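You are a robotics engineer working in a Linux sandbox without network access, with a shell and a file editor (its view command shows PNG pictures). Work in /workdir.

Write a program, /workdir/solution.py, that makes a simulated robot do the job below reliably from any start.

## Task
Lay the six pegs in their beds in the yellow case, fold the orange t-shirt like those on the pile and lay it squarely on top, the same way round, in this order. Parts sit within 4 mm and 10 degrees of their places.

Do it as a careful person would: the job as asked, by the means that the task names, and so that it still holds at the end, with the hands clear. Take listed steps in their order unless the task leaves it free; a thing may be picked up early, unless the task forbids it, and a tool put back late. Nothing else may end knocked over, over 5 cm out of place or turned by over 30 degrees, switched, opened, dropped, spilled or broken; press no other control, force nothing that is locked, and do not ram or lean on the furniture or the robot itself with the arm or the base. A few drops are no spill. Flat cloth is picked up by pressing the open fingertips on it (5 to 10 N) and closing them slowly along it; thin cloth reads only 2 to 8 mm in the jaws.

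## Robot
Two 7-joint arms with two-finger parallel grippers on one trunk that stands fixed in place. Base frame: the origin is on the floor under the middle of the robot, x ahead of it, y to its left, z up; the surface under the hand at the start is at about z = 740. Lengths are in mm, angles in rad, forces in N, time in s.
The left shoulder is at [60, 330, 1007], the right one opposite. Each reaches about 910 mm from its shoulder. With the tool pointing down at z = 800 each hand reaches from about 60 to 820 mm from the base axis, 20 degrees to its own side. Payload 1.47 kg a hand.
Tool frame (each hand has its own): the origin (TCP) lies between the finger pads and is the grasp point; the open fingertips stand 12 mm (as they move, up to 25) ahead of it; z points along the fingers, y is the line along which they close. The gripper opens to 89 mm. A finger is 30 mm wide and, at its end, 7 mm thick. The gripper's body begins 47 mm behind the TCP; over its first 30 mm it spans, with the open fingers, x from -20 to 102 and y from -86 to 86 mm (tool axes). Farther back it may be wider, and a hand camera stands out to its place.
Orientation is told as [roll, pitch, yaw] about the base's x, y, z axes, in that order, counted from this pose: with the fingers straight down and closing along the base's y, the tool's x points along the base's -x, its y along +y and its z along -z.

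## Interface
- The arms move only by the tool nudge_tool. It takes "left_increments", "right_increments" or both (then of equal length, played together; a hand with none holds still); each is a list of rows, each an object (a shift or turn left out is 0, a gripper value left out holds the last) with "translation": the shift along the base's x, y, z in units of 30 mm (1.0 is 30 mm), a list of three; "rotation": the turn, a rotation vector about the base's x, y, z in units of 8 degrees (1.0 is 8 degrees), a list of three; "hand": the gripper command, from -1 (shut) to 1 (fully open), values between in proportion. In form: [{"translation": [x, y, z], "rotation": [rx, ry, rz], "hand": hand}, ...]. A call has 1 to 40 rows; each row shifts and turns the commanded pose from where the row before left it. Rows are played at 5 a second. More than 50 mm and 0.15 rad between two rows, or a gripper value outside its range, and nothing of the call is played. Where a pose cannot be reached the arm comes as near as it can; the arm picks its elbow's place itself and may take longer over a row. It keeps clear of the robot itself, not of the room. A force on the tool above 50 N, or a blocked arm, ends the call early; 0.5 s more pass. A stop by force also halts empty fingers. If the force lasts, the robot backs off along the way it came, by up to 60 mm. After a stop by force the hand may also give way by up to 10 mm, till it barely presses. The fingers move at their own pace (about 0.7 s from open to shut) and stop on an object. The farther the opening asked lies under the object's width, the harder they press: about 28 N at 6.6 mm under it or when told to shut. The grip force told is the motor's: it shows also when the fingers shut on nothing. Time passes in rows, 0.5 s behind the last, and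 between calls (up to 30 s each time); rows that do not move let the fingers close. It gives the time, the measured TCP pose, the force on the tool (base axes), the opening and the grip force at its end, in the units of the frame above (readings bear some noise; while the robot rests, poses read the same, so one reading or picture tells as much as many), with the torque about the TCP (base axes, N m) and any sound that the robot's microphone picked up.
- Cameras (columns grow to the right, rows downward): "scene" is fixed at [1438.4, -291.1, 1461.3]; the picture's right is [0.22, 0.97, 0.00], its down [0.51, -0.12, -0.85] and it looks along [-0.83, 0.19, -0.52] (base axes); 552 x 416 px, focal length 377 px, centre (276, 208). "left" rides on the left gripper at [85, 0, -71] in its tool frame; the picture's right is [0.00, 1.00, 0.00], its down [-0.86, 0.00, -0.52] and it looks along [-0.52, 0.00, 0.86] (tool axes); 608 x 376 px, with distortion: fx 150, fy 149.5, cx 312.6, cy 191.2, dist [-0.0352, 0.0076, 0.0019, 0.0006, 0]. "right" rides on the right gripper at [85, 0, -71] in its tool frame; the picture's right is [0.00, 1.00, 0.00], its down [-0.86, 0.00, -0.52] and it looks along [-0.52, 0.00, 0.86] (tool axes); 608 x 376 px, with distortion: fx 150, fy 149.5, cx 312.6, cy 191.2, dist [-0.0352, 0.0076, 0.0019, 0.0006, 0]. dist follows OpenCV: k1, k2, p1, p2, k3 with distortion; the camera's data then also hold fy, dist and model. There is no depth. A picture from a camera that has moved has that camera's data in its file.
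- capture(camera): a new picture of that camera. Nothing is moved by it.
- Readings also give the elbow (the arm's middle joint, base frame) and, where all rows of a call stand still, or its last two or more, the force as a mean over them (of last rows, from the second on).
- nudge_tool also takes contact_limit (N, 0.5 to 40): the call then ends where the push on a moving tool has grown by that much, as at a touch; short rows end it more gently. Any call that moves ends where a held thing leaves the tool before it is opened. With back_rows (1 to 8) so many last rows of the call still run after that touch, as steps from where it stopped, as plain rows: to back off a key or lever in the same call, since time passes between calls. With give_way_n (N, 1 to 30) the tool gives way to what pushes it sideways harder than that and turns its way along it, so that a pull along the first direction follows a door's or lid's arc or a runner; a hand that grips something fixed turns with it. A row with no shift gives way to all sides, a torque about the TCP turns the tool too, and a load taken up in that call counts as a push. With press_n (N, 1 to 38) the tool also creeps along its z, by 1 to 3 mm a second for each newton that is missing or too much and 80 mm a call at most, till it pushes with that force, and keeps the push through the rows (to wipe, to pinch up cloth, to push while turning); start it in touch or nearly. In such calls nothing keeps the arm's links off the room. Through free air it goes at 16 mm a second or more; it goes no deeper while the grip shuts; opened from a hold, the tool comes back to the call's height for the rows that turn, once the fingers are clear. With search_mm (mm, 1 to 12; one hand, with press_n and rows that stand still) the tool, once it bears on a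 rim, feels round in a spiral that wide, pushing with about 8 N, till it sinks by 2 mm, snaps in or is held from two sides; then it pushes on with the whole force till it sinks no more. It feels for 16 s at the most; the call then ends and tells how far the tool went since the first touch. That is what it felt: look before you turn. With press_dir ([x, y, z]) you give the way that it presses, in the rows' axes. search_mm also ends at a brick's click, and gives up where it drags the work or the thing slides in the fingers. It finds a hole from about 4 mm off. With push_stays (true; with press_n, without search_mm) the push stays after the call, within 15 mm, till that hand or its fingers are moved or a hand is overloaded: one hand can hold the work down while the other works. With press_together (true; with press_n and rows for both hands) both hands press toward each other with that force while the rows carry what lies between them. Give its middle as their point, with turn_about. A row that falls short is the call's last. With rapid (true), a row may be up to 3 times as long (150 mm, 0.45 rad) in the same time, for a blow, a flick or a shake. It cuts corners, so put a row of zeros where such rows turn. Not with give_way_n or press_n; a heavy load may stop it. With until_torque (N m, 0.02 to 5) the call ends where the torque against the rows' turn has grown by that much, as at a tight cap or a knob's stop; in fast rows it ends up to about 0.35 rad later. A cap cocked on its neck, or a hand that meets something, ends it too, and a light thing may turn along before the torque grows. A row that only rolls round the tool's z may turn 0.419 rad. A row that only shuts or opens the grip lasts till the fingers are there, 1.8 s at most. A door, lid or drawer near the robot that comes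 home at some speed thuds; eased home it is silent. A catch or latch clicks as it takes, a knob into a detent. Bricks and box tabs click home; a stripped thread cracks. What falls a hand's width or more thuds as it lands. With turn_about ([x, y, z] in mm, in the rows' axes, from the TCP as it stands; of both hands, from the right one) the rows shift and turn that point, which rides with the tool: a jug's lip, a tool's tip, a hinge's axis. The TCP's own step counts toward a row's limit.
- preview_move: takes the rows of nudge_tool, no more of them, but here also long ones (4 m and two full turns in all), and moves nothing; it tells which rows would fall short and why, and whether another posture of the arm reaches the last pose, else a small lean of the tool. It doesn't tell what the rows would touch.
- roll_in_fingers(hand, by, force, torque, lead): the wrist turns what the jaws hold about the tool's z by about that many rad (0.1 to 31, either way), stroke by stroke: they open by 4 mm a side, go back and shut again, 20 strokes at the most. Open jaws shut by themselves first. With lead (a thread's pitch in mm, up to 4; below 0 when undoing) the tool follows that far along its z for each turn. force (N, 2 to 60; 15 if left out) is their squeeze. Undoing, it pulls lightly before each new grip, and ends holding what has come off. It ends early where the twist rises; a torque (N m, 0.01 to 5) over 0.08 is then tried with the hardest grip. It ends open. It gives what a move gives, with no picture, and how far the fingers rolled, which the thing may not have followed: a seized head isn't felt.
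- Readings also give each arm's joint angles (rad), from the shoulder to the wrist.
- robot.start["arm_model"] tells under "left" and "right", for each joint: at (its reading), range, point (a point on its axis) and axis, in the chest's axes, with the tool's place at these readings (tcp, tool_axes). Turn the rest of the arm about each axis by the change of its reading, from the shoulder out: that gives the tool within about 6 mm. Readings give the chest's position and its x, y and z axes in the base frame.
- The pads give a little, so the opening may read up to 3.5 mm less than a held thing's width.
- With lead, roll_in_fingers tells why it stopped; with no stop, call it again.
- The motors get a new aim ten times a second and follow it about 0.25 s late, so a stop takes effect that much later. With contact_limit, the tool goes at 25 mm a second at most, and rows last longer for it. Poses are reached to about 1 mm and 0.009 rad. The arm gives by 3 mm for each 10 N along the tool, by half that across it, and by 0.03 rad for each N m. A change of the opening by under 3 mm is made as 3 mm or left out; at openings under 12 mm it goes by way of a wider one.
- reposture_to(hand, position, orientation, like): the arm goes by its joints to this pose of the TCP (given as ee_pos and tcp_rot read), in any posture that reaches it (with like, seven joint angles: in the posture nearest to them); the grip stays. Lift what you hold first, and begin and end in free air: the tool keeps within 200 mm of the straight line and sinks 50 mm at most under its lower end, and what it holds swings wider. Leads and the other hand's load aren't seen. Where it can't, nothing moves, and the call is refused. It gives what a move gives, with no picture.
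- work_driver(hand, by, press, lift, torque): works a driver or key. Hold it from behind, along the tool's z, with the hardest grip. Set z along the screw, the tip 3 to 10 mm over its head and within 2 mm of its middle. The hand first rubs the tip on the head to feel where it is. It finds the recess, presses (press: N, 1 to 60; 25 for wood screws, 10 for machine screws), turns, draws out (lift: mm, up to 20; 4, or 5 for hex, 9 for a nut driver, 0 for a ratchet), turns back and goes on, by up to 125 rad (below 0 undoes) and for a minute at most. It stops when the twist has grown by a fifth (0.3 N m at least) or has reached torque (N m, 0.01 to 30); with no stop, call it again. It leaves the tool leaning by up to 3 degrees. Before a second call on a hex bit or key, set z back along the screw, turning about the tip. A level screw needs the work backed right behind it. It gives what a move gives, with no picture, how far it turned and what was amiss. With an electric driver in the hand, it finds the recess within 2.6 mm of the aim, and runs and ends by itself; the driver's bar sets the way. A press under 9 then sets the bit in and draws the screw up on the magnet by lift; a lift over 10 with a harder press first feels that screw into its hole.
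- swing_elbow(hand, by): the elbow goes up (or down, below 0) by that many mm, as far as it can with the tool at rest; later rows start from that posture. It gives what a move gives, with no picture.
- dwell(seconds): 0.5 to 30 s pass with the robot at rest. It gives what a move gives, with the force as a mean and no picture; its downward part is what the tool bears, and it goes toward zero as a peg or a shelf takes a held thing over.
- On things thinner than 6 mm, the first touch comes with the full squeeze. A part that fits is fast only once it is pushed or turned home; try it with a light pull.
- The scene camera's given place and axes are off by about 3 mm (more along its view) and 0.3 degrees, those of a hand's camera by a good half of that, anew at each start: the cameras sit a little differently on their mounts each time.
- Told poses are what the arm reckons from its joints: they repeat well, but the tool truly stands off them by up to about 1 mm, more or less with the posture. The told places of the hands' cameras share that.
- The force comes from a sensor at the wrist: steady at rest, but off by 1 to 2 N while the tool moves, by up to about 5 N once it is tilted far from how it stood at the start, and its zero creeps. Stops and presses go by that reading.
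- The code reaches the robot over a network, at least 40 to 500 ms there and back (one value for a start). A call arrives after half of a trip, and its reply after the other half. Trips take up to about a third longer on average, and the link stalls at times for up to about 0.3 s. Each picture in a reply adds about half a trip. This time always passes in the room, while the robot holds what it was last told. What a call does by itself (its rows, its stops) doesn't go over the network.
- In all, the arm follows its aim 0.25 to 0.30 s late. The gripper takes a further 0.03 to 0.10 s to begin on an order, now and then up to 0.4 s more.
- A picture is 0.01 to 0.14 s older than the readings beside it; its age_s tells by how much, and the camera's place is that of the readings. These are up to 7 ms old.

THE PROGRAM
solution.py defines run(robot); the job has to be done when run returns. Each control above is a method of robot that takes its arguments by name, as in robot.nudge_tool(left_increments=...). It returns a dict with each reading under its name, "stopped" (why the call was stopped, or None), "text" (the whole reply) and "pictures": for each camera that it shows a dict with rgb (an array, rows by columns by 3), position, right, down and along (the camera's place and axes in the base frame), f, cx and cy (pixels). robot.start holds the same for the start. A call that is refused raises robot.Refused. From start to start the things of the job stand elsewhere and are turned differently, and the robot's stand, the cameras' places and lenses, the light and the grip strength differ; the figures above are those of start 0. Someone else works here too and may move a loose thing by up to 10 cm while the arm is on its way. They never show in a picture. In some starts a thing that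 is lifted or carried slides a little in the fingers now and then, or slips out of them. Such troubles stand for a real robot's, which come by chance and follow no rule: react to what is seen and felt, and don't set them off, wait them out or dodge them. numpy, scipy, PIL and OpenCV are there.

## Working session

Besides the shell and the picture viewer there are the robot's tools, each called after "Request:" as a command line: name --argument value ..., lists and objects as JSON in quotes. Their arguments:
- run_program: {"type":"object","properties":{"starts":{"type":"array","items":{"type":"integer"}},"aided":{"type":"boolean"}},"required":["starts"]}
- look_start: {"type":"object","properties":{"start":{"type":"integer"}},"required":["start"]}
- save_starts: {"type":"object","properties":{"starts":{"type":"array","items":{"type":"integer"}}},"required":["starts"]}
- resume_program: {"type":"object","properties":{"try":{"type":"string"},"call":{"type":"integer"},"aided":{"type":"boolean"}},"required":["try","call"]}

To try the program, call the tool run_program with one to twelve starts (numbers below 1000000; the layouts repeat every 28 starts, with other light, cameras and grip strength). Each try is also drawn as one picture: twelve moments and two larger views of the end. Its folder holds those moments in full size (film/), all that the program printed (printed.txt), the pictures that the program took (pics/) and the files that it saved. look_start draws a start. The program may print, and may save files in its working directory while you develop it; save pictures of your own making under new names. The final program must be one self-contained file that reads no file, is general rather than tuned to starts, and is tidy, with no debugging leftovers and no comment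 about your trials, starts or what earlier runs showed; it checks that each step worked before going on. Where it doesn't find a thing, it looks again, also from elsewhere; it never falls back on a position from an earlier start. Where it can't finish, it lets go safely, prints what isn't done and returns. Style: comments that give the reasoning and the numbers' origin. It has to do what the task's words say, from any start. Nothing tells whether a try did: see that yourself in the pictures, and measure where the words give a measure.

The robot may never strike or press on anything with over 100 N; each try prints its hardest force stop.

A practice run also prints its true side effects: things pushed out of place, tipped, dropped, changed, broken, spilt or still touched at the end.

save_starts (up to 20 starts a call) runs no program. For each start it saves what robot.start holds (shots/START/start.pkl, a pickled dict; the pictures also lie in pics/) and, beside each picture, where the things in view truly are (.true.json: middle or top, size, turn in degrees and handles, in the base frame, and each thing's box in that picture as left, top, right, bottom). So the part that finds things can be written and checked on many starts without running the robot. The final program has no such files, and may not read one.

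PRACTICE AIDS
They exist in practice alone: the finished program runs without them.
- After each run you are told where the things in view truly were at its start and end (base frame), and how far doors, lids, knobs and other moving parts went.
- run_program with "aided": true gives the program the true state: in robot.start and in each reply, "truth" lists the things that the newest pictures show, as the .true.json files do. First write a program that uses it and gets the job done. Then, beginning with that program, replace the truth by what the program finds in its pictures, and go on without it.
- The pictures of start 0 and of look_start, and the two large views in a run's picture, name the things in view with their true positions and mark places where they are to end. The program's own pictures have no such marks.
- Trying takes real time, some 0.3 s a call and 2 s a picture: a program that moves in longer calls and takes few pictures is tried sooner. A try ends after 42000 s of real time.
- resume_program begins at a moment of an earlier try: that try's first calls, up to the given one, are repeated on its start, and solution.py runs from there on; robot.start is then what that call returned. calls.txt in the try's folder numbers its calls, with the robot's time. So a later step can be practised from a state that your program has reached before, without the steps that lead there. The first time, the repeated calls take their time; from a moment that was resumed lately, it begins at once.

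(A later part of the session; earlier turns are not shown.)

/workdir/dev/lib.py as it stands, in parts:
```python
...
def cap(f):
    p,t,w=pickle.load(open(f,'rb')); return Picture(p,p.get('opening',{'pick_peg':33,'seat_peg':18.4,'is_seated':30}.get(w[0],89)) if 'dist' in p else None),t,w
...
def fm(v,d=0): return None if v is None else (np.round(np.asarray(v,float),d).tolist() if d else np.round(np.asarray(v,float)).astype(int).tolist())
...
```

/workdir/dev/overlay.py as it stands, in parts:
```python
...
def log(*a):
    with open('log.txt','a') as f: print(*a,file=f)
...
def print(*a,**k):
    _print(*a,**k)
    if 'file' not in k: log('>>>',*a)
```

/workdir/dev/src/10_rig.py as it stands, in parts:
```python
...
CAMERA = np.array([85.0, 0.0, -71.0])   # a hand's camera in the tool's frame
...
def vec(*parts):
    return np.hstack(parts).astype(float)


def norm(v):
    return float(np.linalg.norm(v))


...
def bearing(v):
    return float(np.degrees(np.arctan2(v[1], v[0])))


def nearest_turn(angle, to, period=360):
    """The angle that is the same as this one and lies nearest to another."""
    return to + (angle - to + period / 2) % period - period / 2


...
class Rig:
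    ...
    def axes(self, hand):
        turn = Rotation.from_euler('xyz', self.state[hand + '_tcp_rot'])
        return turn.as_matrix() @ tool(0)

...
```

Request:
run_program --starts '[4,8,10,12,17,26]' --aided true

```text
start 4: the program ran to its end; ended at 184 s after 124 calls; force stops 0; side effects: none; picture: runs/018_start4/film.png
truly, at the start (base frame, mm): yellow peg case middle [468.0, 246.0, 747.0], turned -112.0 degrees; blue storm peg middle [631.0, 227.0, 752.0], turned 96.0 degrees; blue storm peg middle [630.0, 322.0, 752.0], turned 83.0 degrees; blue storm peg middle [675.0, 228.0, 752.0], turned -86.0 degrees; blue storm peg middle [674.0, 322.0, 752.0], turned -96.0 degrees; blue storm peg middle [719.0, 228.0, 752.0], turned 94.0 degrees; blue storm peg middle [718.0, 322.0, 752.0], turned 85.0 degrees; orange t-shirt middle [373.0, -443.0, 778.0], its own corners (two of the hem, then the upper outer ends) [[472.0, -419.0, 747.0], [380.0, -408.0, 745.0], [310.0, -366.0, 748.0], [400.0, -541.0, 745.0]], the middle of its top edge [276.0, -476.0, 755.0], 23% lying open; small white clothes basket middle [371.0, -453.0, 785.0], turned 86.0 degrees
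truly, at the end (base frame, mm): yellow peg case middle [468.0, 246.0, 747.0], turned -112.0 degrees; blue storm peg middle [411.0, 222.0, 759.0], turned 68.0 degrees; blue storm peg middle [452.0, 206.0, 759.0], turned 68.0 degrees; blue storm peg middle [444.0, 304.0, 759.0], turned -113.0 degrees; blue storm peg middle [493.0, 189.0, 759.0], turned -112.0 degrees; blue storm peg middle [485.0, 288.0, 759.0], turned 68.0 degrees; blue storm peg middle [527.0, 271.0, 759.0], turned 68.0 degrees; orange t-shirt middle [373.0, -443.0, 778.0], its own corners (two of the hem, then the upper outer ends) [[472.0, -419.0, 747.0], [380.0, -408.0, 745.0], [310.0, -366.0, 748.0], [400.0, -541.0, 745.0]], the middle of its top edge [276.0, -476.0, 755.0], 23% lying open; peg tray middle [675.0, 275.0, 746.0], turned 90.0 degrees; small white clothes basket middle [371.0, -453.0, 785.0], turned 86.0 degrees; shorts pile board middle [635.0, 135.0, 573.0], turned 90.0 degrees; folded blue t-shirt middle [654.0, -482.0, 776.0], turned 88.0 degrees; folded green t-shirt middle [650.0, -478.0, 756.0], turned 86.0 degrees; t-shirt pile board middle [649.0, -479.0, 743.0], turned 87.0 degrees

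start 8: the program ran to its end; ended at 244 s after 140 calls; force stops 0; side effects: none; picture: runs/018_start8/film.png
truly, at the start (base frame, mm): yellow peg case middle [588.0, 186.0, 747.0], turned 94.0 degrees; blue storm peg middle [720.0, 229.0, 752.0], turned 89.0 degrees; blue storm peg middle [732.0, 323.0, 752.0], turned 76.0 degrees; blue storm peg middle [764.0, 223.0, 752.0], turned -93.0 degrees; blue storm peg middle [776.0, 317.0, 752.0], turned -103.0 degrees; blue storm peg middle [808.0, 218.0, 752.0], turned 87.0 degrees; blue storm peg middle [820.0, 311.0, 752.0], turned 78.0 degrees; orange t-shirt middle [471.0, -420.0, 778.0], its own corners (two of the hem, then the upper outer ends) [[568.0, -391.0, 747.0], [476.0, -385.0, 745.0], [404.0, -346.0, 748.0], [502.0, -516.0, 745.0]], the middle of its top edge [375.0, -458.0, 755.0], 23% lying open; laundry soap bar middle [580.0, 740.0, 875.0], turned -160.0 degrees; small white clothes basket middle [469.0, -431.0, 785.0], turned 88.0 degrees
truly, at the end (base frame, mm): yellow peg case middle [588.0, 186.0, 747.0], turned 94.0 degrees; blue storm peg middle [548.0, 139.0, 759.0], turned 94.0 degrees; blue storm peg middle [592.0, 143.0, 759.0], turned 94.0 degrees; blue storm peg middle [540.0, 226.0, 759.0], turned -86.0 degrees; blue storm peg middle [635.0, 145.0, 759.0], turned -85.0 degrees; blue storm peg middle [583.0, 229.0, 759.0], turned 93.0 degrees; blue storm peg middle [627.0, 232.0, 759.0], turned 93.0 degrees; orange t-shirt middle [471.0, -420.0, 778.0], its own corners (two of the hem, then the upper outer ends) [[568.0, -391.0, 747.0], [476.0, -385.0, 745.0], [404.0, -346.0, 748.0], [502.0, -516.0, 745.0]], the middle of its top edge [375.0,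 -458.0, 755.0], 23% lying open; peg tray middle [771.0, 270.0, 746.0], turned 83.0 degrees; small white clothes basket middle [469.0, -431.0, 785.0], turned 88.0 degrees
truly, parts that move: kitchen scale tare button slides from 0 (shut) to 2 (open) mm: -0 at the start, -0 to -0 on the way, -0 at the end

start 10: the program ran to its end; ended at 243 s after 143 calls; force stops 0; side effects: none; picture: runs/018_start10/film.png
truly, at the start (base frame, mm): yellow peg case middle [507.0, 335.0, 747.0], turned -68.0 degrees; blue storm peg middle [676.0, 259.0, 752.0], turned 105.0 degrees; blue storm peg middle [662.0, 352.0, 752.0], turned 92.0 degrees; blue storm peg middle [719.0, 265.0, 752.0], turned -77.0 degrees; blue storm peg middle [705.0, 358.0, 752.0], turned -87.0 degrees; blue storm peg middle [763.0, 272.0, 752.0], turned 103.0 degrees; blue storm peg middle [749.0, 365.0, 752.0], turned 94.0 degrees; orange t-shirt middle [421.0, -401.0, 778.0], its own corners (two of the hem, then the upper outer ends) [[517.0, -368.0, 747.0], [425.0, -365.0, 745.0], [352.0, -330.0, 748.0], [457.0, -495.0, 745.0]], the middle of its top edge [328.0, -443.0, 755.0], 23% lying open; peg tray middle [712.0, 312.0, 746.0], turned 99.0 degrees
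truly, at the end (base frame, mm): yellow peg case middle [507.0, 335.0, 747.0], turned -68.0 degrees; blue storm peg middle [491.0, 377.0, 759.0], turned 112.0 degrees; blue storm peg middle [450.0, 361.0, 759.0], turned 112.0 degrees; blue storm peg middle [533.0, 393.0, 759.0], turned -69.0 degrees; blue storm peg middle [481.0, 278.0, 759.0], turned -69.0 degrees; blue storm peg middle [564.0, 310.0, 759.0], turned 112.0 degrees; blue storm peg middle [522.0, 294.0, 759.0], turned 111.0 degrees; orange t-shirt middle [421.0, -401.0, 778.0], its own corners (two of the hem, then the upper outer ends) [[517.0, -368.0, 747.0], [425.0, -365.0, 745.0], [352.0, -330.0, 748.0], [457.0, -495.0, 745.0]], the middle of its top edge [328.0, -443.0, 755.0], 23% lying open; peg tray middle [713.0, 312.0, 746.0], turned 99.0 degrees; small white clothes basket middle [420.0, -411.0, 785.0], turned 91.0 degrees; folded blue t-shirt middle [699.0, -433.0, 776.0], turned 89.0 degrees; folded green t-shirt middle [695.0, -429.0, 756.0], turned 88.0 degrees; t-shirt pile board middle [695.0, -430.0, 743.0], turned 88.0 degrees
Trying again: the peg is not in the fingers

start 12: the program ran to its end; ended at 331 s after 217 calls; force stops 0; side effects: none; picture: runs/018_start12/film.png
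truly, at the start (base frame, mm): yellow peg case middle [489.0, 119.0, 747.0], turned 140.0 degrees; blue storm peg middle [695.0, 100.0, 752.0], turned 99.0 degrees; blue storm peg middle [691.0, 194.0, 752.0], turned 86.0 degrees; blue storm peg middle [739.0, 102.0, 752.0], turned -83.0 degrees; blue storm peg middle [735.0, 196.0, 752.0], turned -93.0 degrees; blue storm peg middle [783.0, 104.0, 752.0], turned 97.0 degrees; blue storm peg middle [779.0, 198.0, 752.0], turned 88.0 degrees; orange t-shirt middle [420.0, -550.0, 778.0], its own corners (two of the hem, then the upper outer ends) [[518.0, -523.0, 747.0], [426.0, -515.0, 745.0], [355.0, -475.0, 748.0], [449.0, -647.0, 745.0]], the middle of its top edge [324.0, -586.0, 755.0], 23% lying open; laundry soap bar middle [530.0, 640.0, 875.0], turned -160.0 degrees; kitchen scale middle [760.0, 720.0, 869.0], turned 0.0 degrees; kitchen scale tare button middle [815.0, 634.0, 879.0], slid to -0.0 (shut 0.0, open 2.0); small white clothes basket middle [418.0, -561.0, 785.0], turned 87.0 degrees
truly, at the end (base frame, mm): yellow peg case middle [489.0, 119.0, 747.0], turned 140.0 degrees; blue storm peg middle [428.0, 114.0, 759.0], turned 138.0 degrees; blue storm peg middle [455.0, 147.0, 759.0], turned 140.0 degrees; blue storm peg middle [485.0, 181.0, 759.0], turned -40.0 degrees; blue storm peg middle [494.0, 57.0, 759.0], turned -41.0 degrees; blue storm peg middle [523.0, 91.0, 759.0], turned 140.0 degrees; blue storm peg middle [551.0, 125.0, 759.0], turned 140.0 degrees; orange t-shirt middle [420.0, -550.0, 778.0], its own corners (two of the hem, then the upper outer ends) [[518.0, -523.0, 747.0], [426.0, -515.0, 745.0], [355.0, -475.0, 748.0], [449.0, -647.0, 745.0]], the middle of its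 top edge [324.0, -586.0, 755.0], 23% lying open; peg tray middle [738.0, 149.0, 746.0], turned 93.0 degrees; folded blue shorts middle [689.0, 35.0, 599.0], turned 91.0 degrees; small white clothes basket middle [418.0, -561.0, 785.0], turned 87.0 degrees; folded grey shorts middle [686.0, 38.0, 584.0], turned 89.0 degrees; shorts pile board middle [685.0, 35.0, 573.0], turned 90.0 degrees
truly, parts that move: kitchen scale tare button slides from 0 (shut) to 2 (open) mm: -0 at the start, -0 to -0 on the way, -0 at the end
Trying again: the peg is not in the fingers

start 17: the program ran to its end; ended at 443 s after 248 calls; force stops 0; side effects: none; picture: runs/018_start17/film.png
truly, at the start (base frame, mm): yellow peg case middle [531.0, 293.0, 747.0], turned -19.0 degrees; blue storm peg middle [722.0, 209.0, 752.0], turned 97.0 degrees; blue storm peg middle [721.0, 303.0, 752.0], turned 84.0 degrees; blue storm peg middle [766.0, 209.0, 752.0], turned -85.0 degrees; blue storm peg middle [765.0, 303.0, 752.0], turned -95.0 degrees; blue storm peg middle [810.0, 209.0, 752.0], turned 95.0 degrees; blue storm peg middle [809.0, 304.0, 752.0], turned 86.0 degrees; orange t-shirt middle [481.0, -450.0, 778.0], its own corners (two of the hem, then the upper outer ends) [[578.0, -418.0, 747.0], [486.0, -414.0, 745.0], [413.0, -377.0, 748.0], [516.0, -545.0, 745.0]], the middle of its top edge [387.0, -490.0, 755.0], 23% lying open; peg tray middle [765.0, 256.0, 746.0], turned 91.0 degrees; small white clothes basket middle [480.0, -460.0, 785.0], turned 90.0 degrees
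truly, at the end (base frame, mm): yellow peg case middle [531.0, 293.0, 747.0], turned -19.0 degrees; blue storm peg middle [505.0, 348.0, 759.0], turned 161.0 degrees; blue storm peg middle [474.0, 266.0, 759.0], turned 160.0 degrees; blue storm peg middle [557.0, 237.0, 762.0], turned -20.0 degrees; blue storm peg middle [490.0, 307.0, 759.0], turned -19.0 degrees; blue storm peg middle [586.0, 319.0, 759.0], turned 159.0 degrees; blue storm peg middle [572.0, 277.0, 761.0], turned 160.0 degrees; orange t-shirt middle [481.0, -450.0, 778.0], its own corners (two of the hem, then the upper outer ends) [[578.0, -418.0, 747.0], [486.0, -414.0, 745.0], [413.0, -377.0, 748.0], [516.0, -545.0, 745.0]], the middle of its top edge [387.0, -490.0, 755.0], 23% lying open; peg tray middle [766.0, 256.0, 746.0], turned 91.0 degrees; small white clothes basket middle [480.0, -460.0, 785.0], turned 90.0 degrees; laundry soap bar middle [580.0, 740.0, 875.0], turned -160.0 degrees; folded blue t-shirt middle [755.0, -444.0, 776.0], turned 88.0 degrees
truly, parts that move: kitchen scale tare button slides from 0 (shut) to 2 (open) mm: -0 at the start, -0 to -0 on the way, -0 at the end
Trying again: the fingers came down on something beside the peg
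Trying again: the fingers came down on something beside the peg
Trying again: the fingers came down on something beside the peg
Trying again: the fingers came down on something beside the peg
Trying again: the fingers came down on something beside the peg
Trying again: the fingers came down on something beside the peg
Trying again: the fingers came down on something beside the peg

start 26: the program ran to its end; ended at 239 s after 151 calls; force stops 0; side effects: none; picture: runs/018_start26/film.png
truly, at the start (base frame, mm): yellow peg case middle [473.0, 308.0, 747.0], turned -122.0 degrees; blue storm peg middle [641.0, 328.0, 752.0], turned 96.0 degrees; blue storm peg middle [641.0, 422.0, 752.0], turned 83.0 degrees; blue storm peg middle [685.0, 328.0, 752.0], turned -86.0 degrees; blue storm peg middle [685.0, 422.0, 752.0], turned -96.0 degrees; blue storm peg middle [729.0, 328.0, 752.0], turned 94.0 degrees; blue storm peg middle [729.0, 422.0, 752.0], turned 85.0 degrees; orange t-shirt middle [382.0, -354.0, 778.0], its own corners (two of the hem, then the upper outer ends) [[479.0, -322.0, 747.0], [387.0, -318.0, 745.0], [314.0, -281.0, 748.0], [417.0, -449.0, 745.0]], the middle of its top edge [288.0, -394.0, 755.0], 23% lying open; small white clothes basket middle [381.0, -364.0, 785.0], turned 90.0 degrees
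truly, at the end (base frame, mm): yellow peg case middle [473.0, 308.0, 747.0], turned -122.0 degrees; blue storm peg middle [497.0, 343.0, 759.0], turned 58.0 degrees; blue storm peg middle [414.0, 293.0, 759.0], turned 58.0 degrees; blue storm peg middle [451.0, 270.0, 759.0], turned -122.0 degrees; blue storm peg middle [489.0, 247.0, 759.0], turned -122.0 degrees; blue storm peg middle [460.0, 369.0, 759.0], turned 58.0 degrees; blue storm peg middle [535.0, 322.0, 759.0], turned 59.0 degrees; orange t-shirt middle [382.0, -354.0, 778.0], its own corners (two of the hem, then the upper outer ends) [[479.0, -322.0, 747.0], [387.0, -318.0, 745.0], [314.0, -281.0, 748.0], [417.0, -449.0, 745.0]], the middle of its top edge [288.0, -394.0, 755.0], 23% lying open; peg tray middle [686.0, 375.0, 746.0], turned 90.0 degrees; small white clothes basket middle [381.0, -364.0, 785.0], turned 90.0 degrees; folded blue shorts middle [639.0, 235.0, 599.0], turned 91.0 degrees; folded grey shorts middle [636.0, 238.0, 584.0], turned 89.0 degrees; shorts pile board middle [635.0, 235.0, 573.0], turned 90.0 degrees; folded blue t-shirt middle [654.0, -402.0, 776.0], turned 87.0 degrees; folded green t-shirt middle [651.0, -397.0, 756.0], turned 86.0 degrees; t-shirt pile board middle [650.0, -399.0, 743.0], turned 86.0 degrees
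Trying again: the peg slipped out
Trying again: the peg is not in the fingers
```

```bash
cd /workdir; grep -h mount runs/018_start*/log.txt; grep -n -B12 -A1 ">>>" runs/018_start17/log.txt | cut -c1-260 | sed -n 1,75p; grep "inspect_case \[" runs/018_start17/log.txt | cut -c1-220; tail -8 runs/018_start17/log.txt | cut -c1-300
```

```text
mount [-1.2, 0.0, -0.8]
mount [2.1, 1.6, -4.9]
mount [1.5, 2.6, -4.9]
mount [-0.9, 2.1, -1.1]
mount [-0.7, 0.6, 3.1]
mount [0.0, -0.1, -0.4]
47-    locate_case [531.0, 291.8, -19.5]
48-    locate_pegs [[473.4, 265.1, 159.2]]
49-    inspect_case [[531.0, 291.8, -19.5], [[np.int64(-44), np.int64(0)], [np.int64(-44), np.int64(44)], [np.int64(44), np.int64(-44)], [np.int64(44), np.int64(0)], [np.int64(44), np.int64(44)]], []]
50-#37 survey t=74.1 r=5 L=[640.9, 331.2, 1025.0] w25.6 g0 [0, 0, 0] 
51-#38 cap left survey
52-    locate_pegs [[810.9, 208.0, 93.9], [810.6, 302.3, 84.9], [766.6, 207.4, 274.4], [722.0, 207.5, 96.3], [468.7, 266.0, 159.9], [766.0, 301.6, 264.0]]
53-#39 look_down t=77.2 r=4 L=[713.5, 293.0, 896.0] w25.6 g0 [0, 0, 1] 
54-#40 cap left look_down
55-    locate_pegs [[766.1, 207.7, 274.3], [721.3, 207.6, 96.1]]
56-#41 pick_peg t=79.5 r=3 L=[720.0, 217.0, 838.8] w29.5 g0 [0, 0, 1] 
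57-#42 pick_peg t=82.1 r=4 L=[720.2, 217.9, 793.9] w29.5 g0 [0, 0, 0] 
58-#43 pick_peg t=83.7 r=3 L=[719.6, 218.2, 784.9] w30.0 g0 [0, 0, 1] row 4 (left hand): TOUCH
59:>>> Trying again: the fingers came down on something beside the peg
60-#44 lay_pegs t=85.7 r=4 L=[720.4, 218.2, 894.1] w29.5 g0 [0, 0, 0] 
--
66-    locate_case [530.8, 291.8, -19.5]
67-    locate_pegs [[473.8, 265.2, 159.3]]
68-    inspect_case [[530.8, 291.8, -19.5], [[np.int64(-44), np.int64(0)], [np.int64(-44), np.int64(44)], [np.int64(44), np.int64(-44)], [np.int64(44), np.int64(0)], [np.int64(44), np.int64(44)]], []]
69-#49 survey t=96.1 r=5 L=[640.3, 273.8, 1144.3] w29.5 g0 [0, 0, 0] 
70-#50 cap left survey
71-    locate_pegs [[810.7, 302.6, 85.4], [811.2, 207.6, 94.3], [767.1, 206.8, 273.5], [766.2, 300.9, 264.3], [739.1, 231.1, 93.9], [470.4, 266.8, 160.6]]
72-#51 look_down t=100.0 r=5 L=[734.0, 315.2, 895.2] w29.5 g0 [0, 0, 0] 
73-#52 cap left look_down
74-    locate_pegs [[810.4, 208.8, 93.8], [764.9, 303.1, 264.2], [810.2, 303.3, 85.1], [765.4, 208.2, 274.5], [737.9, 232.3, 94.3]]
75-#53 pick_peg t=102.3 r=3 L=[736.7, 242.1, 840.4] w25.6 g0 [0, 0, 0] 
76-#54 pick_peg t=105.1 r=4 L=[737.0, 242.1, 794.6] w25.6 g0 [0, 0, 0] 
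77-#55 pick_peg t=107.1 r=4 L=[737.3, 242.3, 776.9] w25.6 g0 [0, 0, 1] row 6 (left hand): TOUCH
78:>>> Trying again: the fingers came down on something beside the peg
79-#56 lay_pegs t=109.1 r=4 L=[736.8, 242.0, 894.5] w25.6 g0 [0, 0, -1] 
--
85-    locate_case [530.8, 291.8, -19.5]
86-    locate_pegs [[473.7, 265.0, 159.3]]
87-    inspect_case [[530.8, 291.8, -19.5], [[np.int64(-44), np.int64(0)], [np.int64(-44), np.int64(44)], [np.int64(44), np.int64(-44)], [np.int64(44), np.int64(0)], [np.int64(44), np.int64(44)]], []]
88-#61 survey t=120.2 r=6 L=[550.4, 391.5, 1065.3] w25.6 g0 [0, -1, 0] 
89-#62 cap left survey
90-    locate_pegs [[809.4, 206.1, 93.8], [765.4, 300.2, 264.2], [809.4, 301.2, 84.5], [768.4, 206.2, 273.4], [738.5, 230.5, 93.6], [470.8, 264.2, 159.4], [938.3, 430.5, 182.5], [838.7, 430.4, 359.3]]
91-#63 look_down t=124.8 r=6 L=[733.1, 316.0, 895.6] w25.6 g0 [0, 0, 0] 
92-#64 cap left look_down
93-    locate_pegs [[810.8, 208.7, 93.9], [765.2, 303.1, 264.3], [767.4, 208.3, 272.9], [738.3, 232.3, 94.2], [810.6, 303.4, 85.0]]
94-#65 pick_peg t=128.0 r=4 L=[737.5, 242.0, 839.7] w29.5 g0 [0, 0, 0] 
95-#66 pick_peg t=130.7 r=4 L=[737.4, 241.9, 793.2] w29.5 g0 [0, 0, 0] 
96-#67 pick_peg t=132.7 r=4 L=[738.2, 242.2, 777.0] w29.5 g0 [0, 0, 1] row 6 (left hand): TOUCH
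97:>>> Trying again: the fingers came down on something beside the peg
98-#68 lay_pegs t=134.8 r=4 L=[737.4, 241.5, 895.1] w29.5 g0 [-1, 0, 0] 
--
104-    locate_case [530.7, 292.2, -19.5]
105-    locate_pegs [[473.1, 265.5, 159.1]]
106-    inspect_case [[530.7, 292.2, -19.5], [[np.int64(-44), np.int64(0)], [np.int64(-44), np.int64(44)], [np.int64(44), np.int64(-44)], [np.int64(44), np.int64(0)], [np.int64(44), np.int64(44)]], []]
107-#73 survey t=144.8 r=8 L=[726.8, 351.8, 1063.9] w29.5 g0 [0, 0, 0] 
108-#74 cap left survey
109-    locate_pegs [[465.8, 265.9, 159.6], [809.7, 208.3, 94.4], [809.3, 302.7, 85.2], [768.8, 207.4, 271.2], [737.6, 232.3, 94.4], [764.7, 301.6, 264.3]]
110-#75 look_down t=148.2 r=7 L=[731.1, 317.0, 894.9] w29.5 g0 [0, 0, 0] 
111-#76 cap left look_down
112-    locate_pegs [[810.8, 209.1, 93.8], [765.2, 303.2, 264.3], [769.5, 208.5, 271.3], [738.2, 232.8, 94.4], [810.5, 303.8, 84.9]]
113-#77 pick_peg t=150.6 r=3 L=[737.4, 242.3, 840.5] w25.6 g0 [0, 0, 0] 
114-#78 pick_peg t=153.4 r=4 L=[737.4, 242.7, 794.4] w25.6 g0 [0, 0, 0] 
115-#79 pick_peg t=155.4 r=4 L=[737.7, 242.3, 777.4] w25.6 g0 [0, 0, 0] row 6 (left hand): TOUCH
116:>>> Trying again: the fingers came down on something beside the peg
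117-#80 lay_pegs t=157.6 r=4 L=[737.4, 243.0, 894.4] w25.6 g0 [0, 0, 0] 
--
123-    locate_case [531.0, 292.2, -19.5]
124-    locate_pegs [[473.9, 265.4, 159.2]]
125-    inspect_case [[531.0, 292.2, -19.5], [[np.int64(-44), np.int64(0)], [np.int64(-44), np.int64(44)], [np.int64(44), np.int64(-44)], [np.int64(44), np.int64(0)], [np.int64(44), np.int64(44)]], []]
126-#85 survey t=168.0 r=6 L=[639.2, 132.2, 1105.3] w25.6 g0 [0, 0, 0] 
127-#86 cap left survey
128-    locate_pegs [[811.8, 208.9, 94.0], [811.9, 305.1, 85.1], [740.2, 233.1, 94.0], [772.4, 207.9, 270.9], [767.3, 304.9, 264.4], [471.0, 270.2, 160.2]]
129-#87 look_down t=171.6 r=5 L=[734.9, 317.8, 894.9] w25.6 g0 [0, 0, 0] 
130-#88 cap left look_down
131-    locate_pegs [[810.8, 209.0, 93.8], [810.4, 303.7, 85.0], [765.1, 303.2, 264.2], [738.0, 232.6, 94.3], [770.7, 208.7, 271.2]]
132-#89 pick_peg t=173.8 r=3 L=[737.0, 242.9, 839.5] w29.5 g0 [0, 0, 0] 
133-#90 pick_peg t=176.6 r=6 L=[736.8, 243.0, 793.4] w29.5 g0 [0, 0, 0] 
134-#91 pick_peg t=178.7 r=4 L=[737.8, 242.7, 777.3] w30.0 g0 [0, 0, 1] row 6 (left hand): TOUCH
135:>>> Trying again: the fingers came down on something beside the peg
136-#92 lay_pegs t=180.8 r=5 L=[736.9, 242.7, 894.8] w29.5 g0 [0, 0, 0] 
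--
    inspect_case [[531.0, 291.9, -19.5], [[np.int64(-44), np.int64(-44)], [np.int64(-44), np.int64(0)], [np.int64(-44), np.int64(44)], [np.int64(44), np.int64(-44)], [np.int64(44), np.int64(0)], [np.int64(44), np.int64(4
    inspect_case [[531.0, 291.8, -19.5], [[np.int64(-44), np.int64(0)], [np.int64(-44), np.int64(44)], [np.int64(44), np.int64(-44)], [np.int64(44), np.int64(0)], [np.int64(44), np.int64(44)]], []]
    inspect_case [[530.8, 291.8, -19.5], [[np.int64(-44), np.int64(0)], [np.int64(-44), np.int64(44)], [np.int64(44), np.int64(-44)], [np.int64(44), np.int64(0)], [np.int64(44), np.int64(44)]], []]
    inspect_case [[530.8, 291.8, -19.5], [[np.int64(-44), np.int64(0)], [np.int64(-44), np.int64(44)], [np.int64(44), np.int64(-44)], [np.int64(44), np.int64(0)], [np.int64(44), np.int64(44)]], []]
    inspect_case [[530.7, 292.2, -19.5], [[np.int64(-44), np.int64(0)], [np.int64(-44), np.int64(44)], [np.int64(44), np.int64(-44)], [np.int64(44), np.int64(0)], [np.int64(44), np.int64(44)]], []]
    inspect_case [[531.0, 292.2, -19.5], [[np.int64(-44), np.int64(0)], [np.int64(-44), np.int64(44)], [np.int64(44), np.int64(-44)], [np.int64(44), np.int64(0)], [np.int64(44), np.int64(44)]], []]
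    inspect_case [[530.7, 291.8, -19.5], [[np.int64(-44), np.int64(0)], [np.int64(-44), np.int64(44)], [np.int64(44), np.int64(-44)], [np.int64(44), np.int64(0)], [np.int64(44), np.int64(44)]], []]
    inspect_case [[530.9, 292.0, -19.5], [[np.int64(-44), np.int64(0)], [np.int64(-44), np.int64(44)], [np.int64(44), np.int64(-44)], [np.int64(44), np.int64(0)], [np.int64(44), np.int64(44)]], []]
    inspect_case [[531.1, 292.4, -19.5], [[np.int64(-44), np.int64(0)], [np.int64(-44), np.int64(44)], [np.int64(44), np.int64(-44)], [np.int64(44), np.int64(0)], [np.int64(44), np.int64(44)]], []]
    inspect_case [[530.7, 291.7, -19.5], [[np.int64(-44), np.int64(0)], [np.int64(44), np.int64(-44)], [np.int64(44), np.int64(0)], [np.int64(44), np.int64(44)]], []]
    inspect_case [[530.7, 291.9, -19.5], [[np.int64(44), np.int64(-44)], [np.int64(44), np.int64(0)], [np.int64(44), np.int64(44)]], []]
    inspect_case [[530.9, 292.3, -19.5], [[np.int64(44), np.int64(0)], [np.int64(44), np.int64(44)]], []]
    inspect_case [[530.7, 292.3, -19.5], [[np.int64(44), np.int64(44)]], []]
    inspect_case [[530.7, 291.8, -19.5], [], []]
#245 lay_pegs t=439.3 r=4 L=[576.7, 323.1, 895.7] w26.0 g0 [0, 0, 0] 
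#246 look_down t=440.7 r=2 L=[479, 310, 895] w26.0 g0 [0, 0, 0] 
#247 cap left look_down [[578, -418, 747], [486, -414, 745], [413, -377, 748], [516, -545, 745]] [387, -490, 755] 0.23
    locate_case [530.7, 291.8, -19.5]
    locate_pegs [[572.1, 277.3, 161.5], [556.5, 236.1, 341.0], [505.4, 348.1, 161.3], [585.8, 318.6, 160.0], [490.1, 306.9, 339.7], [473.6, 265.1, 159.4]]
    inspect_case [[530.7, 291.8, -19.5], [], []]
mount [1.5, 2.6, -4.9]
#248 cap scene run [[578, -418, 747], [486, -414, 745], [413, -377, 748], [516, -545, 745]] [387, -490, 755] 0.23
```

```bash
cd /workdir; grep "inspect_case \[\|>>>\|pick_peg \[\|seat_peg.*TOUCH" runs/018_start12/log.txt | cut -c1-200
```

```text
    inspect_case [[489.1, 119.2, -40.2], [[np.int64(-44), np.int64(-44)], [np.int64(-44), np.int64(0)], [np.int64(-44), np.int64(44)], [np.int64(44), np.int64(-44)], [np.int64(44), np.int64(0)], [np.i
    pick_peg [10.194, 5.4]
#24 seat_peg t=50.0 r=3 L=[419.5, 120.4, 787.0] w17.6 g27 [0, 0, 0] row 2 (left hand): TOUCH
#32 seat_peg t=59.9 r=3 L=[418.6, 121.0, 786.4] w17.6 g27 [0, 0, 1] row 3 (left hand): TOUCH
    inspect_case [[489.1, 119.3, -40.2], [[np.int64(-44), np.int64(-44)], [np.int64(-44), np.int64(0)], [np.int64(-44), np.int64(44)], [np.int64(44), np.int64(-44)], [np.int64(44), np.int64(0)], [np.i
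    pick_peg [11.424, 6.3]
#47 seat_peg t=82.7 r=3 L=[418.6, 121.6, 784.3] w17.9 g26 [0, 0, 0] row 3 (left hand): TOUCH
#55 seat_peg t=92.9 r=6 L=[418.6, 121.9, 781.4] w17.9 g27 [0, 0, 0] row 3 (left hand): TOUCH
    inspect_case [[489.3, 119.3, -40.2], [[np.int64(-44), np.int64(0)], [np.int64(-44), np.int64(44)], [np.int64(44), np.int64(-44)], [np.int64(44), np.int64(0)], [np.int64(44), np.int64(44)]], []]
    pick_peg [10.774, 6.4]
#74 seat_peg t=122.0 r=5 L=[447.2, 154.4, 783.3] w17.9 g24 [0, 0, 0] row 3 (left hand): TOUCH
    inspect_case [[489.1, 119.2, -40.2], [[np.int64(-44), np.int64(44)], [np.int64(44), np.int64(-44)], [np.int64(44), np.int64(0)], [np.int64(44), np.int64(44)]], []]
    pick_peg [-10.34, 6.744]
#93 seat_peg t=150.8 r=5 L=[491.7, 174.1, 786.1] w18.4 g26 [0, 0, 0] row 3 (left hand): TOUCH
#101 seat_peg t=160.5 r=5 L=[492.9, 174.6, 785.6] w18.4 g26 [0, 0, 0] row 3 (left hand): TOUCH
    inspect_case [[489.3, 119.4, -40.2], [[np.int64(-44), np.int64(-44)], [np.int64(44), np.int64(-44)], [np.int64(44), np.int64(0)], [np.int64(44), np.int64(44)]], [[429.4, 113.8, 323.8]]]
    pick_peg [-9.975, 6.3]
#116 seat_peg t=181.5 r=4 L=[436.2, 107.5, 782.8] w16.3 g20 [0, 0, 1] row 3 (left hand): TOUCH
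    inspect_case [[489.4, 119.3, -40.2], [[np.int64(44), np.int64(-44)], [np.int64(44), np.int64(0)], [np.int64(44), np.int64(44)]], []]
    pick_peg [-9.9, 6.501]
#143 seat_peg t=219.5 r=6 L=[501.8, 50.6, 783.5] w17.9 g24 [0, 0, 0] row 3 (left hand): TOUCH
    inspect_case [[489.1, 119.2, -40.2], [[np.int64(44), np.int64(0)], [np.int64(44), np.int64(44)]], []]
    pick_peg [9.499, 7.563]
#162 seat_peg t=249.9 r=4 L=[515.5, 96.6, 788.3] w17.9 g26 [0, 0, 0] row 3 (left hand): TOUCH
#170 seat_peg t=260.3 r=4 L=[515.5, 97.0, 785.3] w17.9 g25 [0, 0, 0] row 3 (left hand): TOUCH
    inspect_case [[489.2, 119.2, -40.2], [[np.int64(44), np.int64(44)]], []]
>>> Trying again: the peg is not in the fingers
    inspect_case [[489.3, 119.0, -40.2], [[np.int64(44), np.int64(44)]], []]
    pick_peg [10.569, 6.702]
#204 seat_peg t=315.2 r=4 L=[543.0, 131.3, 784.8] w17.9 g27 [0, 0, 0] row 3 (left hand): TOUCH
#212 seat_peg t=325.3 r=4 L=[543.1, 131.5, 784.5] w17.9 g26 [0, 0, 0] row 3 (left hand): TOUCH
    inspect_case [[489.4, 118.8, -40.2], [], []]
```

```bash
cd /workdir; python3 - <<'EOF'
exec(open('dev/lib.py').read())
import re
for st in (4,8,10,12,17,26):
    L=open(f'runs/018_start{st}/log.txt').read().split('\n')
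    mid=None; rows=[]
    for i,l in enumerate(L):
        if l.startswith('    pick_peg ['): mid=eval(l[13:])
        if l.startswith('    locate_case'): case=vec(eval(l[16:]))
        m=re.match(r'#(\d+) cap left seat_peg',l)
        if m:
            pic,t,w=cap(f'runs/018_start{st}/cap_{int(m[1]):03d}.pkl')
            A=pic.axes.T@np.array([[0, 1, 0], [-0.856, 0, -0.517], [-0.517, 0, 0.856]]); tip=pic.position-A@CAMERA+25*A[:,2]
            p=min([x for x in t if 'storm' in x['name']],key=lambda x:norm(vec(x['centre'])-tip)); c=[x for x in t if 'case' in x['name']][0]
            e=A.T@(vec(p['centre'])-tip); ec=A[:2,:2].T@(vec(c['centre'][:2])-case[:2])
            nxt=[x for x in L[i:i+5] if 'TOUCH' in x]
            z=float(re.search(r'L=\[[^,]*,[^,]*, ([\d.]+)',nxt[0])[1])-25-mid[1]-751 if nxt else np.nan
            print(st,m[1],'mid %.1f'%mid[0],'hand err',fm([e[0]-mid[0],e[1],e[2]+8-mid[1]],1),'yaw %.1f'%nearest_turn(p['yaw']-bearing(A[:,0]),0,180),'tilt',p['tilt'],'case err',fm(ec,1),'%.1f'%nearest_turn(c['yaw']-case[2],0,180),'net',fm([e[0]-mid[0]-ec[0],e[1]-ec[1]],1),'high %.1f'%z)
    pic,t,w=cap(sorted(glob.glob(f'runs/018_start{st}/cap_*.pkl'))[-2]); print([(x['centre'][2],x['tilt']) for x in t if 'storm' in x['name']])
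EOF
```

```text
4 21 mid 10.9 hand err [-1.5, 0.8, 1.2] yaw 0.4 tilt 0 case err [0.1, 0.8] 0.3 net [-1.6, -0.0] high 1.5
4 40 mid 10.1 hand err [-1.4, 0.4, 0.8] yaw -0.3 tilt 0 case err [-0.0, 0.7] 0.3 net [-1.4, -0.3] high 1.2
4 59 mid -10.4 hand err [-1.6, 0.9, 0.2] yaw 0.1 tilt 0 case err [0.1, 0.4] 0.3 net [-1.6, 0.4] high 0.7
4 78 mid -10.3 hand err [-1.8, 0.4, 0.2] yaw 0.4 tilt 0 case err [0.0, 0.5] 0.3 net [-1.8, -0.1] high 0.6
4 97 mid 9.7 hand err [-0.9, -0.1, 1.3] yaw 1.2 tilt 1 case err [-0.1, 0.3] 0.3 net [-0.8, -0.3] high 1.5
4 116 mid 10.6 hand err [-1.5, 0.3, 0.5] yaw 0.3 tilt 0 case err [-0.3, 0.5] 0.3 net [-1.2, -0.1] high 1.2
[(759.0, 0), (759.0, 0), (759.0, 0), (759.0, 0), (759.0, 0), (759.0, 0)]
8 21 mid 10.2 hand err [-1.0, 0.9, 1.2] yaw 0.1 tilt 1 case err [-0.5, 0.1] 0.0 net [-0.5, 0.9] high 1.5
8 40 mid -10.3 hand err [-0.3, 0.0, 1.5] yaw -1.0 tilt 5 case err [-0.2, 0.2] 0.0 net [-0.1, -0.2] high 2.2
8 48 mid -10.3 hand err [0.1, 0.6, 1.6] yaw -0.9 tilt 3 case err [-0.4, -0.1] 0.0 net [0.5, 0.7] high 1.7
8 67 mid 10.3 hand err [-0.5, 0.8, -0.5] yaw 0.1 tilt 0 case err [-0.3, 0.1] -0.1 net [-0.2, 0.7] high 0.1
8 86 mid 10.4 hand err [-0.9, 1.3, -0.2] yaw -0.2 tilt 8 case err [-0.2, 0.1] -0.1 net [-0.7, 1.2] high 0.6
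8 105 mid -9.5 hand err [-0.3, 1.3, 1.0] yaw -0.0 tilt 7 case err [-0.5, 0.2] -0.1 net [0.2, 1.1] high 1.7
8 124 mid 9.3 hand err [-0.1, 0.9, -0.2] yaw 0.2 tilt 14 case err [-0.3, -0.0] 0.0 net [0.2, 0.9] high 3.4
8 132 mid 9.3 hand err [-0.4, 1.2, 0.6] yaw 0.0 tilt 10 case err [-0.3, -0.1] 0.0 net [-0.1, 1.3] high 3.4
[(759.0, 0), (759.0, 0), (759.0, 0), (759.0, 0), (759.0, 0), (759.0, 0)]
10 21 mid 10.2 hand err [-1.4, -0.1, 0.8] yaw 0.9 tilt 0 case err [-0.4, -0.1] 0.7 net [-1.0, -0.0] high 0.6
10 40 mid 9.9 hand err [-1.1, -0.2, 1.5] yaw 0.8 tilt 0 case err [-0.3, 0.2] 0.8 net [-0.8, -0.4] high 1.3
10 74 mid -10.3 hand err [-1.0, -0.5, 2.1] yaw -1.0 tilt 0 case err [-0.5, 0.2] 0.8 net [-0.5, -0.7] high nan
10 78 mid -10.3 hand err [-1.2, -0.6, 1.5] yaw -1.4 tilt 0 case err [0.0, 0.0] 0.8 net [-1.2, -0.6] high 2.0
10 97 mid -10.0 hand err [-1.2, -0.2, 0.5] yaw -0.9 tilt 0 case err [-0.1, 0.2] 0.8 net [-1.1, -0.4] high 0.7
10 116 mid 10.7 hand err [-1.0, -0.4, 0.5] yaw 0.9 tilt 1 case err [-0.3, -0.1] 0.7 net [-0.8, -0.3] high 0.8
10 135 mid 9.3 hand err [-0.9, -0.2, 1.3] yaw 0.7 tilt 2 case err [-0.4, -0.1] 0.7 net [-0.5, -0.1] high 1.9
[(759.0, 0), (759.0, 0), (759.0, 0), (759.0, 0), (759.0, 0), (759.0, 0)]
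12 21 mid 10.2 hand err [-2.7, 0.8, 2.5] yaw 0.4 tilt 1 case err [0.1, 0.2] 0.2 net [-2.7, 0.6] high 5.6
12 29 mid 10.2 hand err [-2.8, 0.4, 3.1] yaw -0.1 tilt 3 case err [0.1, 0.3] 0.2 net [-2.9, 0.1] high 5.0
12 44 mid 11.4 hand err [0.9, 0.7, -0.1] yaw -0.5 tilt 3 case err [0.1, 0.3] 0.2 net [0.8, 0.4] high 2.0
12 52 mid 11.4 hand err [1.0, 1.0, -1.3] yaw -0.1 tilt 0 case err [-0.1, 0.5] 0.2 net [1.1, 0.5] high -0.9
12 71 mid 10.8 hand err [-0.1, 0.7, 1.3] yaw -0.0 tilt 0 case err [-0.0, 0.4] 0.2 net [-0.1, 0.3] high 0.9
12 90 mid -10.3 hand err [-0.3, 1.1, 1.0] yaw -0.5 tilt 7 case err [0.1, 0.2] 0.2 net [-0.4, 0.8] high 3.4
12 98 mid -10.3 hand err [-0.4, 1.1, 1.3] yaw 0.1 tilt 6 case err [-0.1, 0.5] 0.2 net [-0.3, 0.6] high 2.9
12 113 mid -10.0 hand err [-0.8, 0.2, 0.0] yaw -2.1 tilt 3 case err [0.0, 0.5] 0.2 net [-0.8, -0.3] high 0.5
12 132 mid -9.9 hand err [-0.3, -0.2, 0.5] yaw -0.9 tilt 0 case err [-0.1, 0.5] 0.2 net [-0.2, -0.7] high nan
12 136 mid -9.9 hand err [-0.3, 0.0, 0.9] yaw -1.0 tilt 1 case err [0.1, 0.6] 0.2 net [-0.3, -0.5] high nan
12 140 mid -9.9 hand err [-0.5, 0.8, 1.3] yaw -0.9 tilt 1 case err [-0.2, 0.1] 0.2 net [-0.3, 0.7] high 1.0
12 159 mid 9.5 hand err [0.7, 0.6, 0.7] yaw 0.2 tilt 7 case err [0.1, 0.2] 0.2 net [0.6, 0.4] high 4.7
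12 167 mid 9.5 hand err [0.1, 0.9, -0.8] yaw -0.2 tilt 4 case err [-0.1, 0.3] 0.2 net [0.2, 0.6] high 1.7
12 201 mid 10.6 hand err [-0.4, 1.1, 2.3] yaw 0.2 tilt 3 case err [-0.2, 0.2] 0.2 net [-0.2, 0.9] high 2.1
12 209 mid 10.6 hand err [-0.6, 1.0, 2.1] yaw 0.2 tilt 3 case err [0.0, 0.6] 0.2 net [-0.6, 0.4] high 1.8
[(759.0, 0), (759.0, 0), (759.0, 0), (759.0, 0), (759.0, 0), (759.0, 0)]
17 21 mid 9.9 hand err [-0.8, -0.4, 1.4] yaw 0.9 tilt 0 case err [-0.4, -1.0] 0.5 net [-0.4, 0.6] high 5.2
17 29 mid 9.9 hand err [-0.5, -1.0, 2.5] yaw 0.6 tilt 3 case err [-0.3, -0.9] 0.5 net [-0.1, -0.1] high 4.2
17 132 mid 10.5 hand err [0.9, 0.0, 1.0] yaw -0.4 tilt 0 case err [-0.3, -0.5] 0.5 net [1.2, 0.6] high 1.0
17 151 mid -10.5 hand err [-0.3, -0.3, 0.9] yaw -0.6 tilt 5 case err [-0.1, -1.3] 0.5 net [-0.2, 1.0] high 4.9
17 159 mid -10.5 hand err [-0.0, -0.5, 1.6] yaw -0.1 tilt 4 case err [-0.2, -1.1] 0.5 net [0.2, 0.6] high 1.6
17 178 mid -10.2 hand err [-1.0, -0.1, 1.1] yaw -0.7 tilt 8 case err [-0.1, -1.1] 0.5 net [-0.9, 1.1] high 5.0
17 186 mid -10.2 hand err [-1.4, -0.1, 1.9] yaw -0.0 tilt 6 case err [-0.3, -1.3] 0.6 net [-1.1, 1.2] high 5.7
17 205 mid 9.9 hand err [0.7, 0.6, 1.5] yaw 0.5 tilt 13 case err [-0.1, -0.7] 0.5 net [0.9, 1.3] high 3.5
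17 213 mid 9.9 hand err [-0.1, 0.8, 1.3] yaw 0.6 tilt 12 case err [-0.3, -0.9] 0.5 net [0.2, 1.8] high 3.7
17 232 mid 10.3 hand err [-0.0, 0.9, 0.4] yaw -0.5 tilt 11 case err [0.0, -0.8] 0.5 net [-0.1, 1.7] high 2.1
17 240 mid 10.3 hand err [0.1, 0.5, -0.1] yaw -0.5 tilt 9 case err [-0.1, -1.0] 0.5 net [0.2, 1.5] high 0.3
[(759.0, 0), (759.0, 0), (762.0, 14), (759.0, 0), (759.0, 0), (761.0, 15)]
26 33 mid 9.5 hand err [-0.3, 0.4, -2.8] yaw -0.5 tilt 1 case err [-0.2, 1.3] -0.2 net [-0.1, -0.9] high -2.6
26 67 mid 10.9 hand err [-1.3, 0.1, 0.2] yaw 0.0 tilt 1 case err [-0.3, 1.1] -0.2 net [-1.0, -1.0] high 0.1
26 86 mid -10.3 hand err [-1.1, 0.8, 0.7] yaw 0.5 tilt 0 case err [-0.3, 0.8] -0.2 net [-0.7, 0.0] high 0.4
26 105 mid -9.9 hand err [-1.0, 0.1, 0.9] yaw -0.0 tilt 0 case err [0.1, 1.0] -0.3 net [-1.1, -0.9] high 0.2
26 124 mid 10.0 hand err [-1.8, 0.7, 1.2] yaw -0.1 tilt 0 case err [-0.2, 1.0] -0.2 net [-1.6, -0.3] high 1.5
26 143 mid 9.3 hand err [-0.7, -0.3, 1.4] yaw 1.0 tilt 0 case err [0.1, 1.0] -0.2 net [-0.8, -1.3] high 1.1
[(759.0, 0), (759.0, 0), (759.0, 0), (759.0, 0), (759.0, 0), (759.0, 0)]
```

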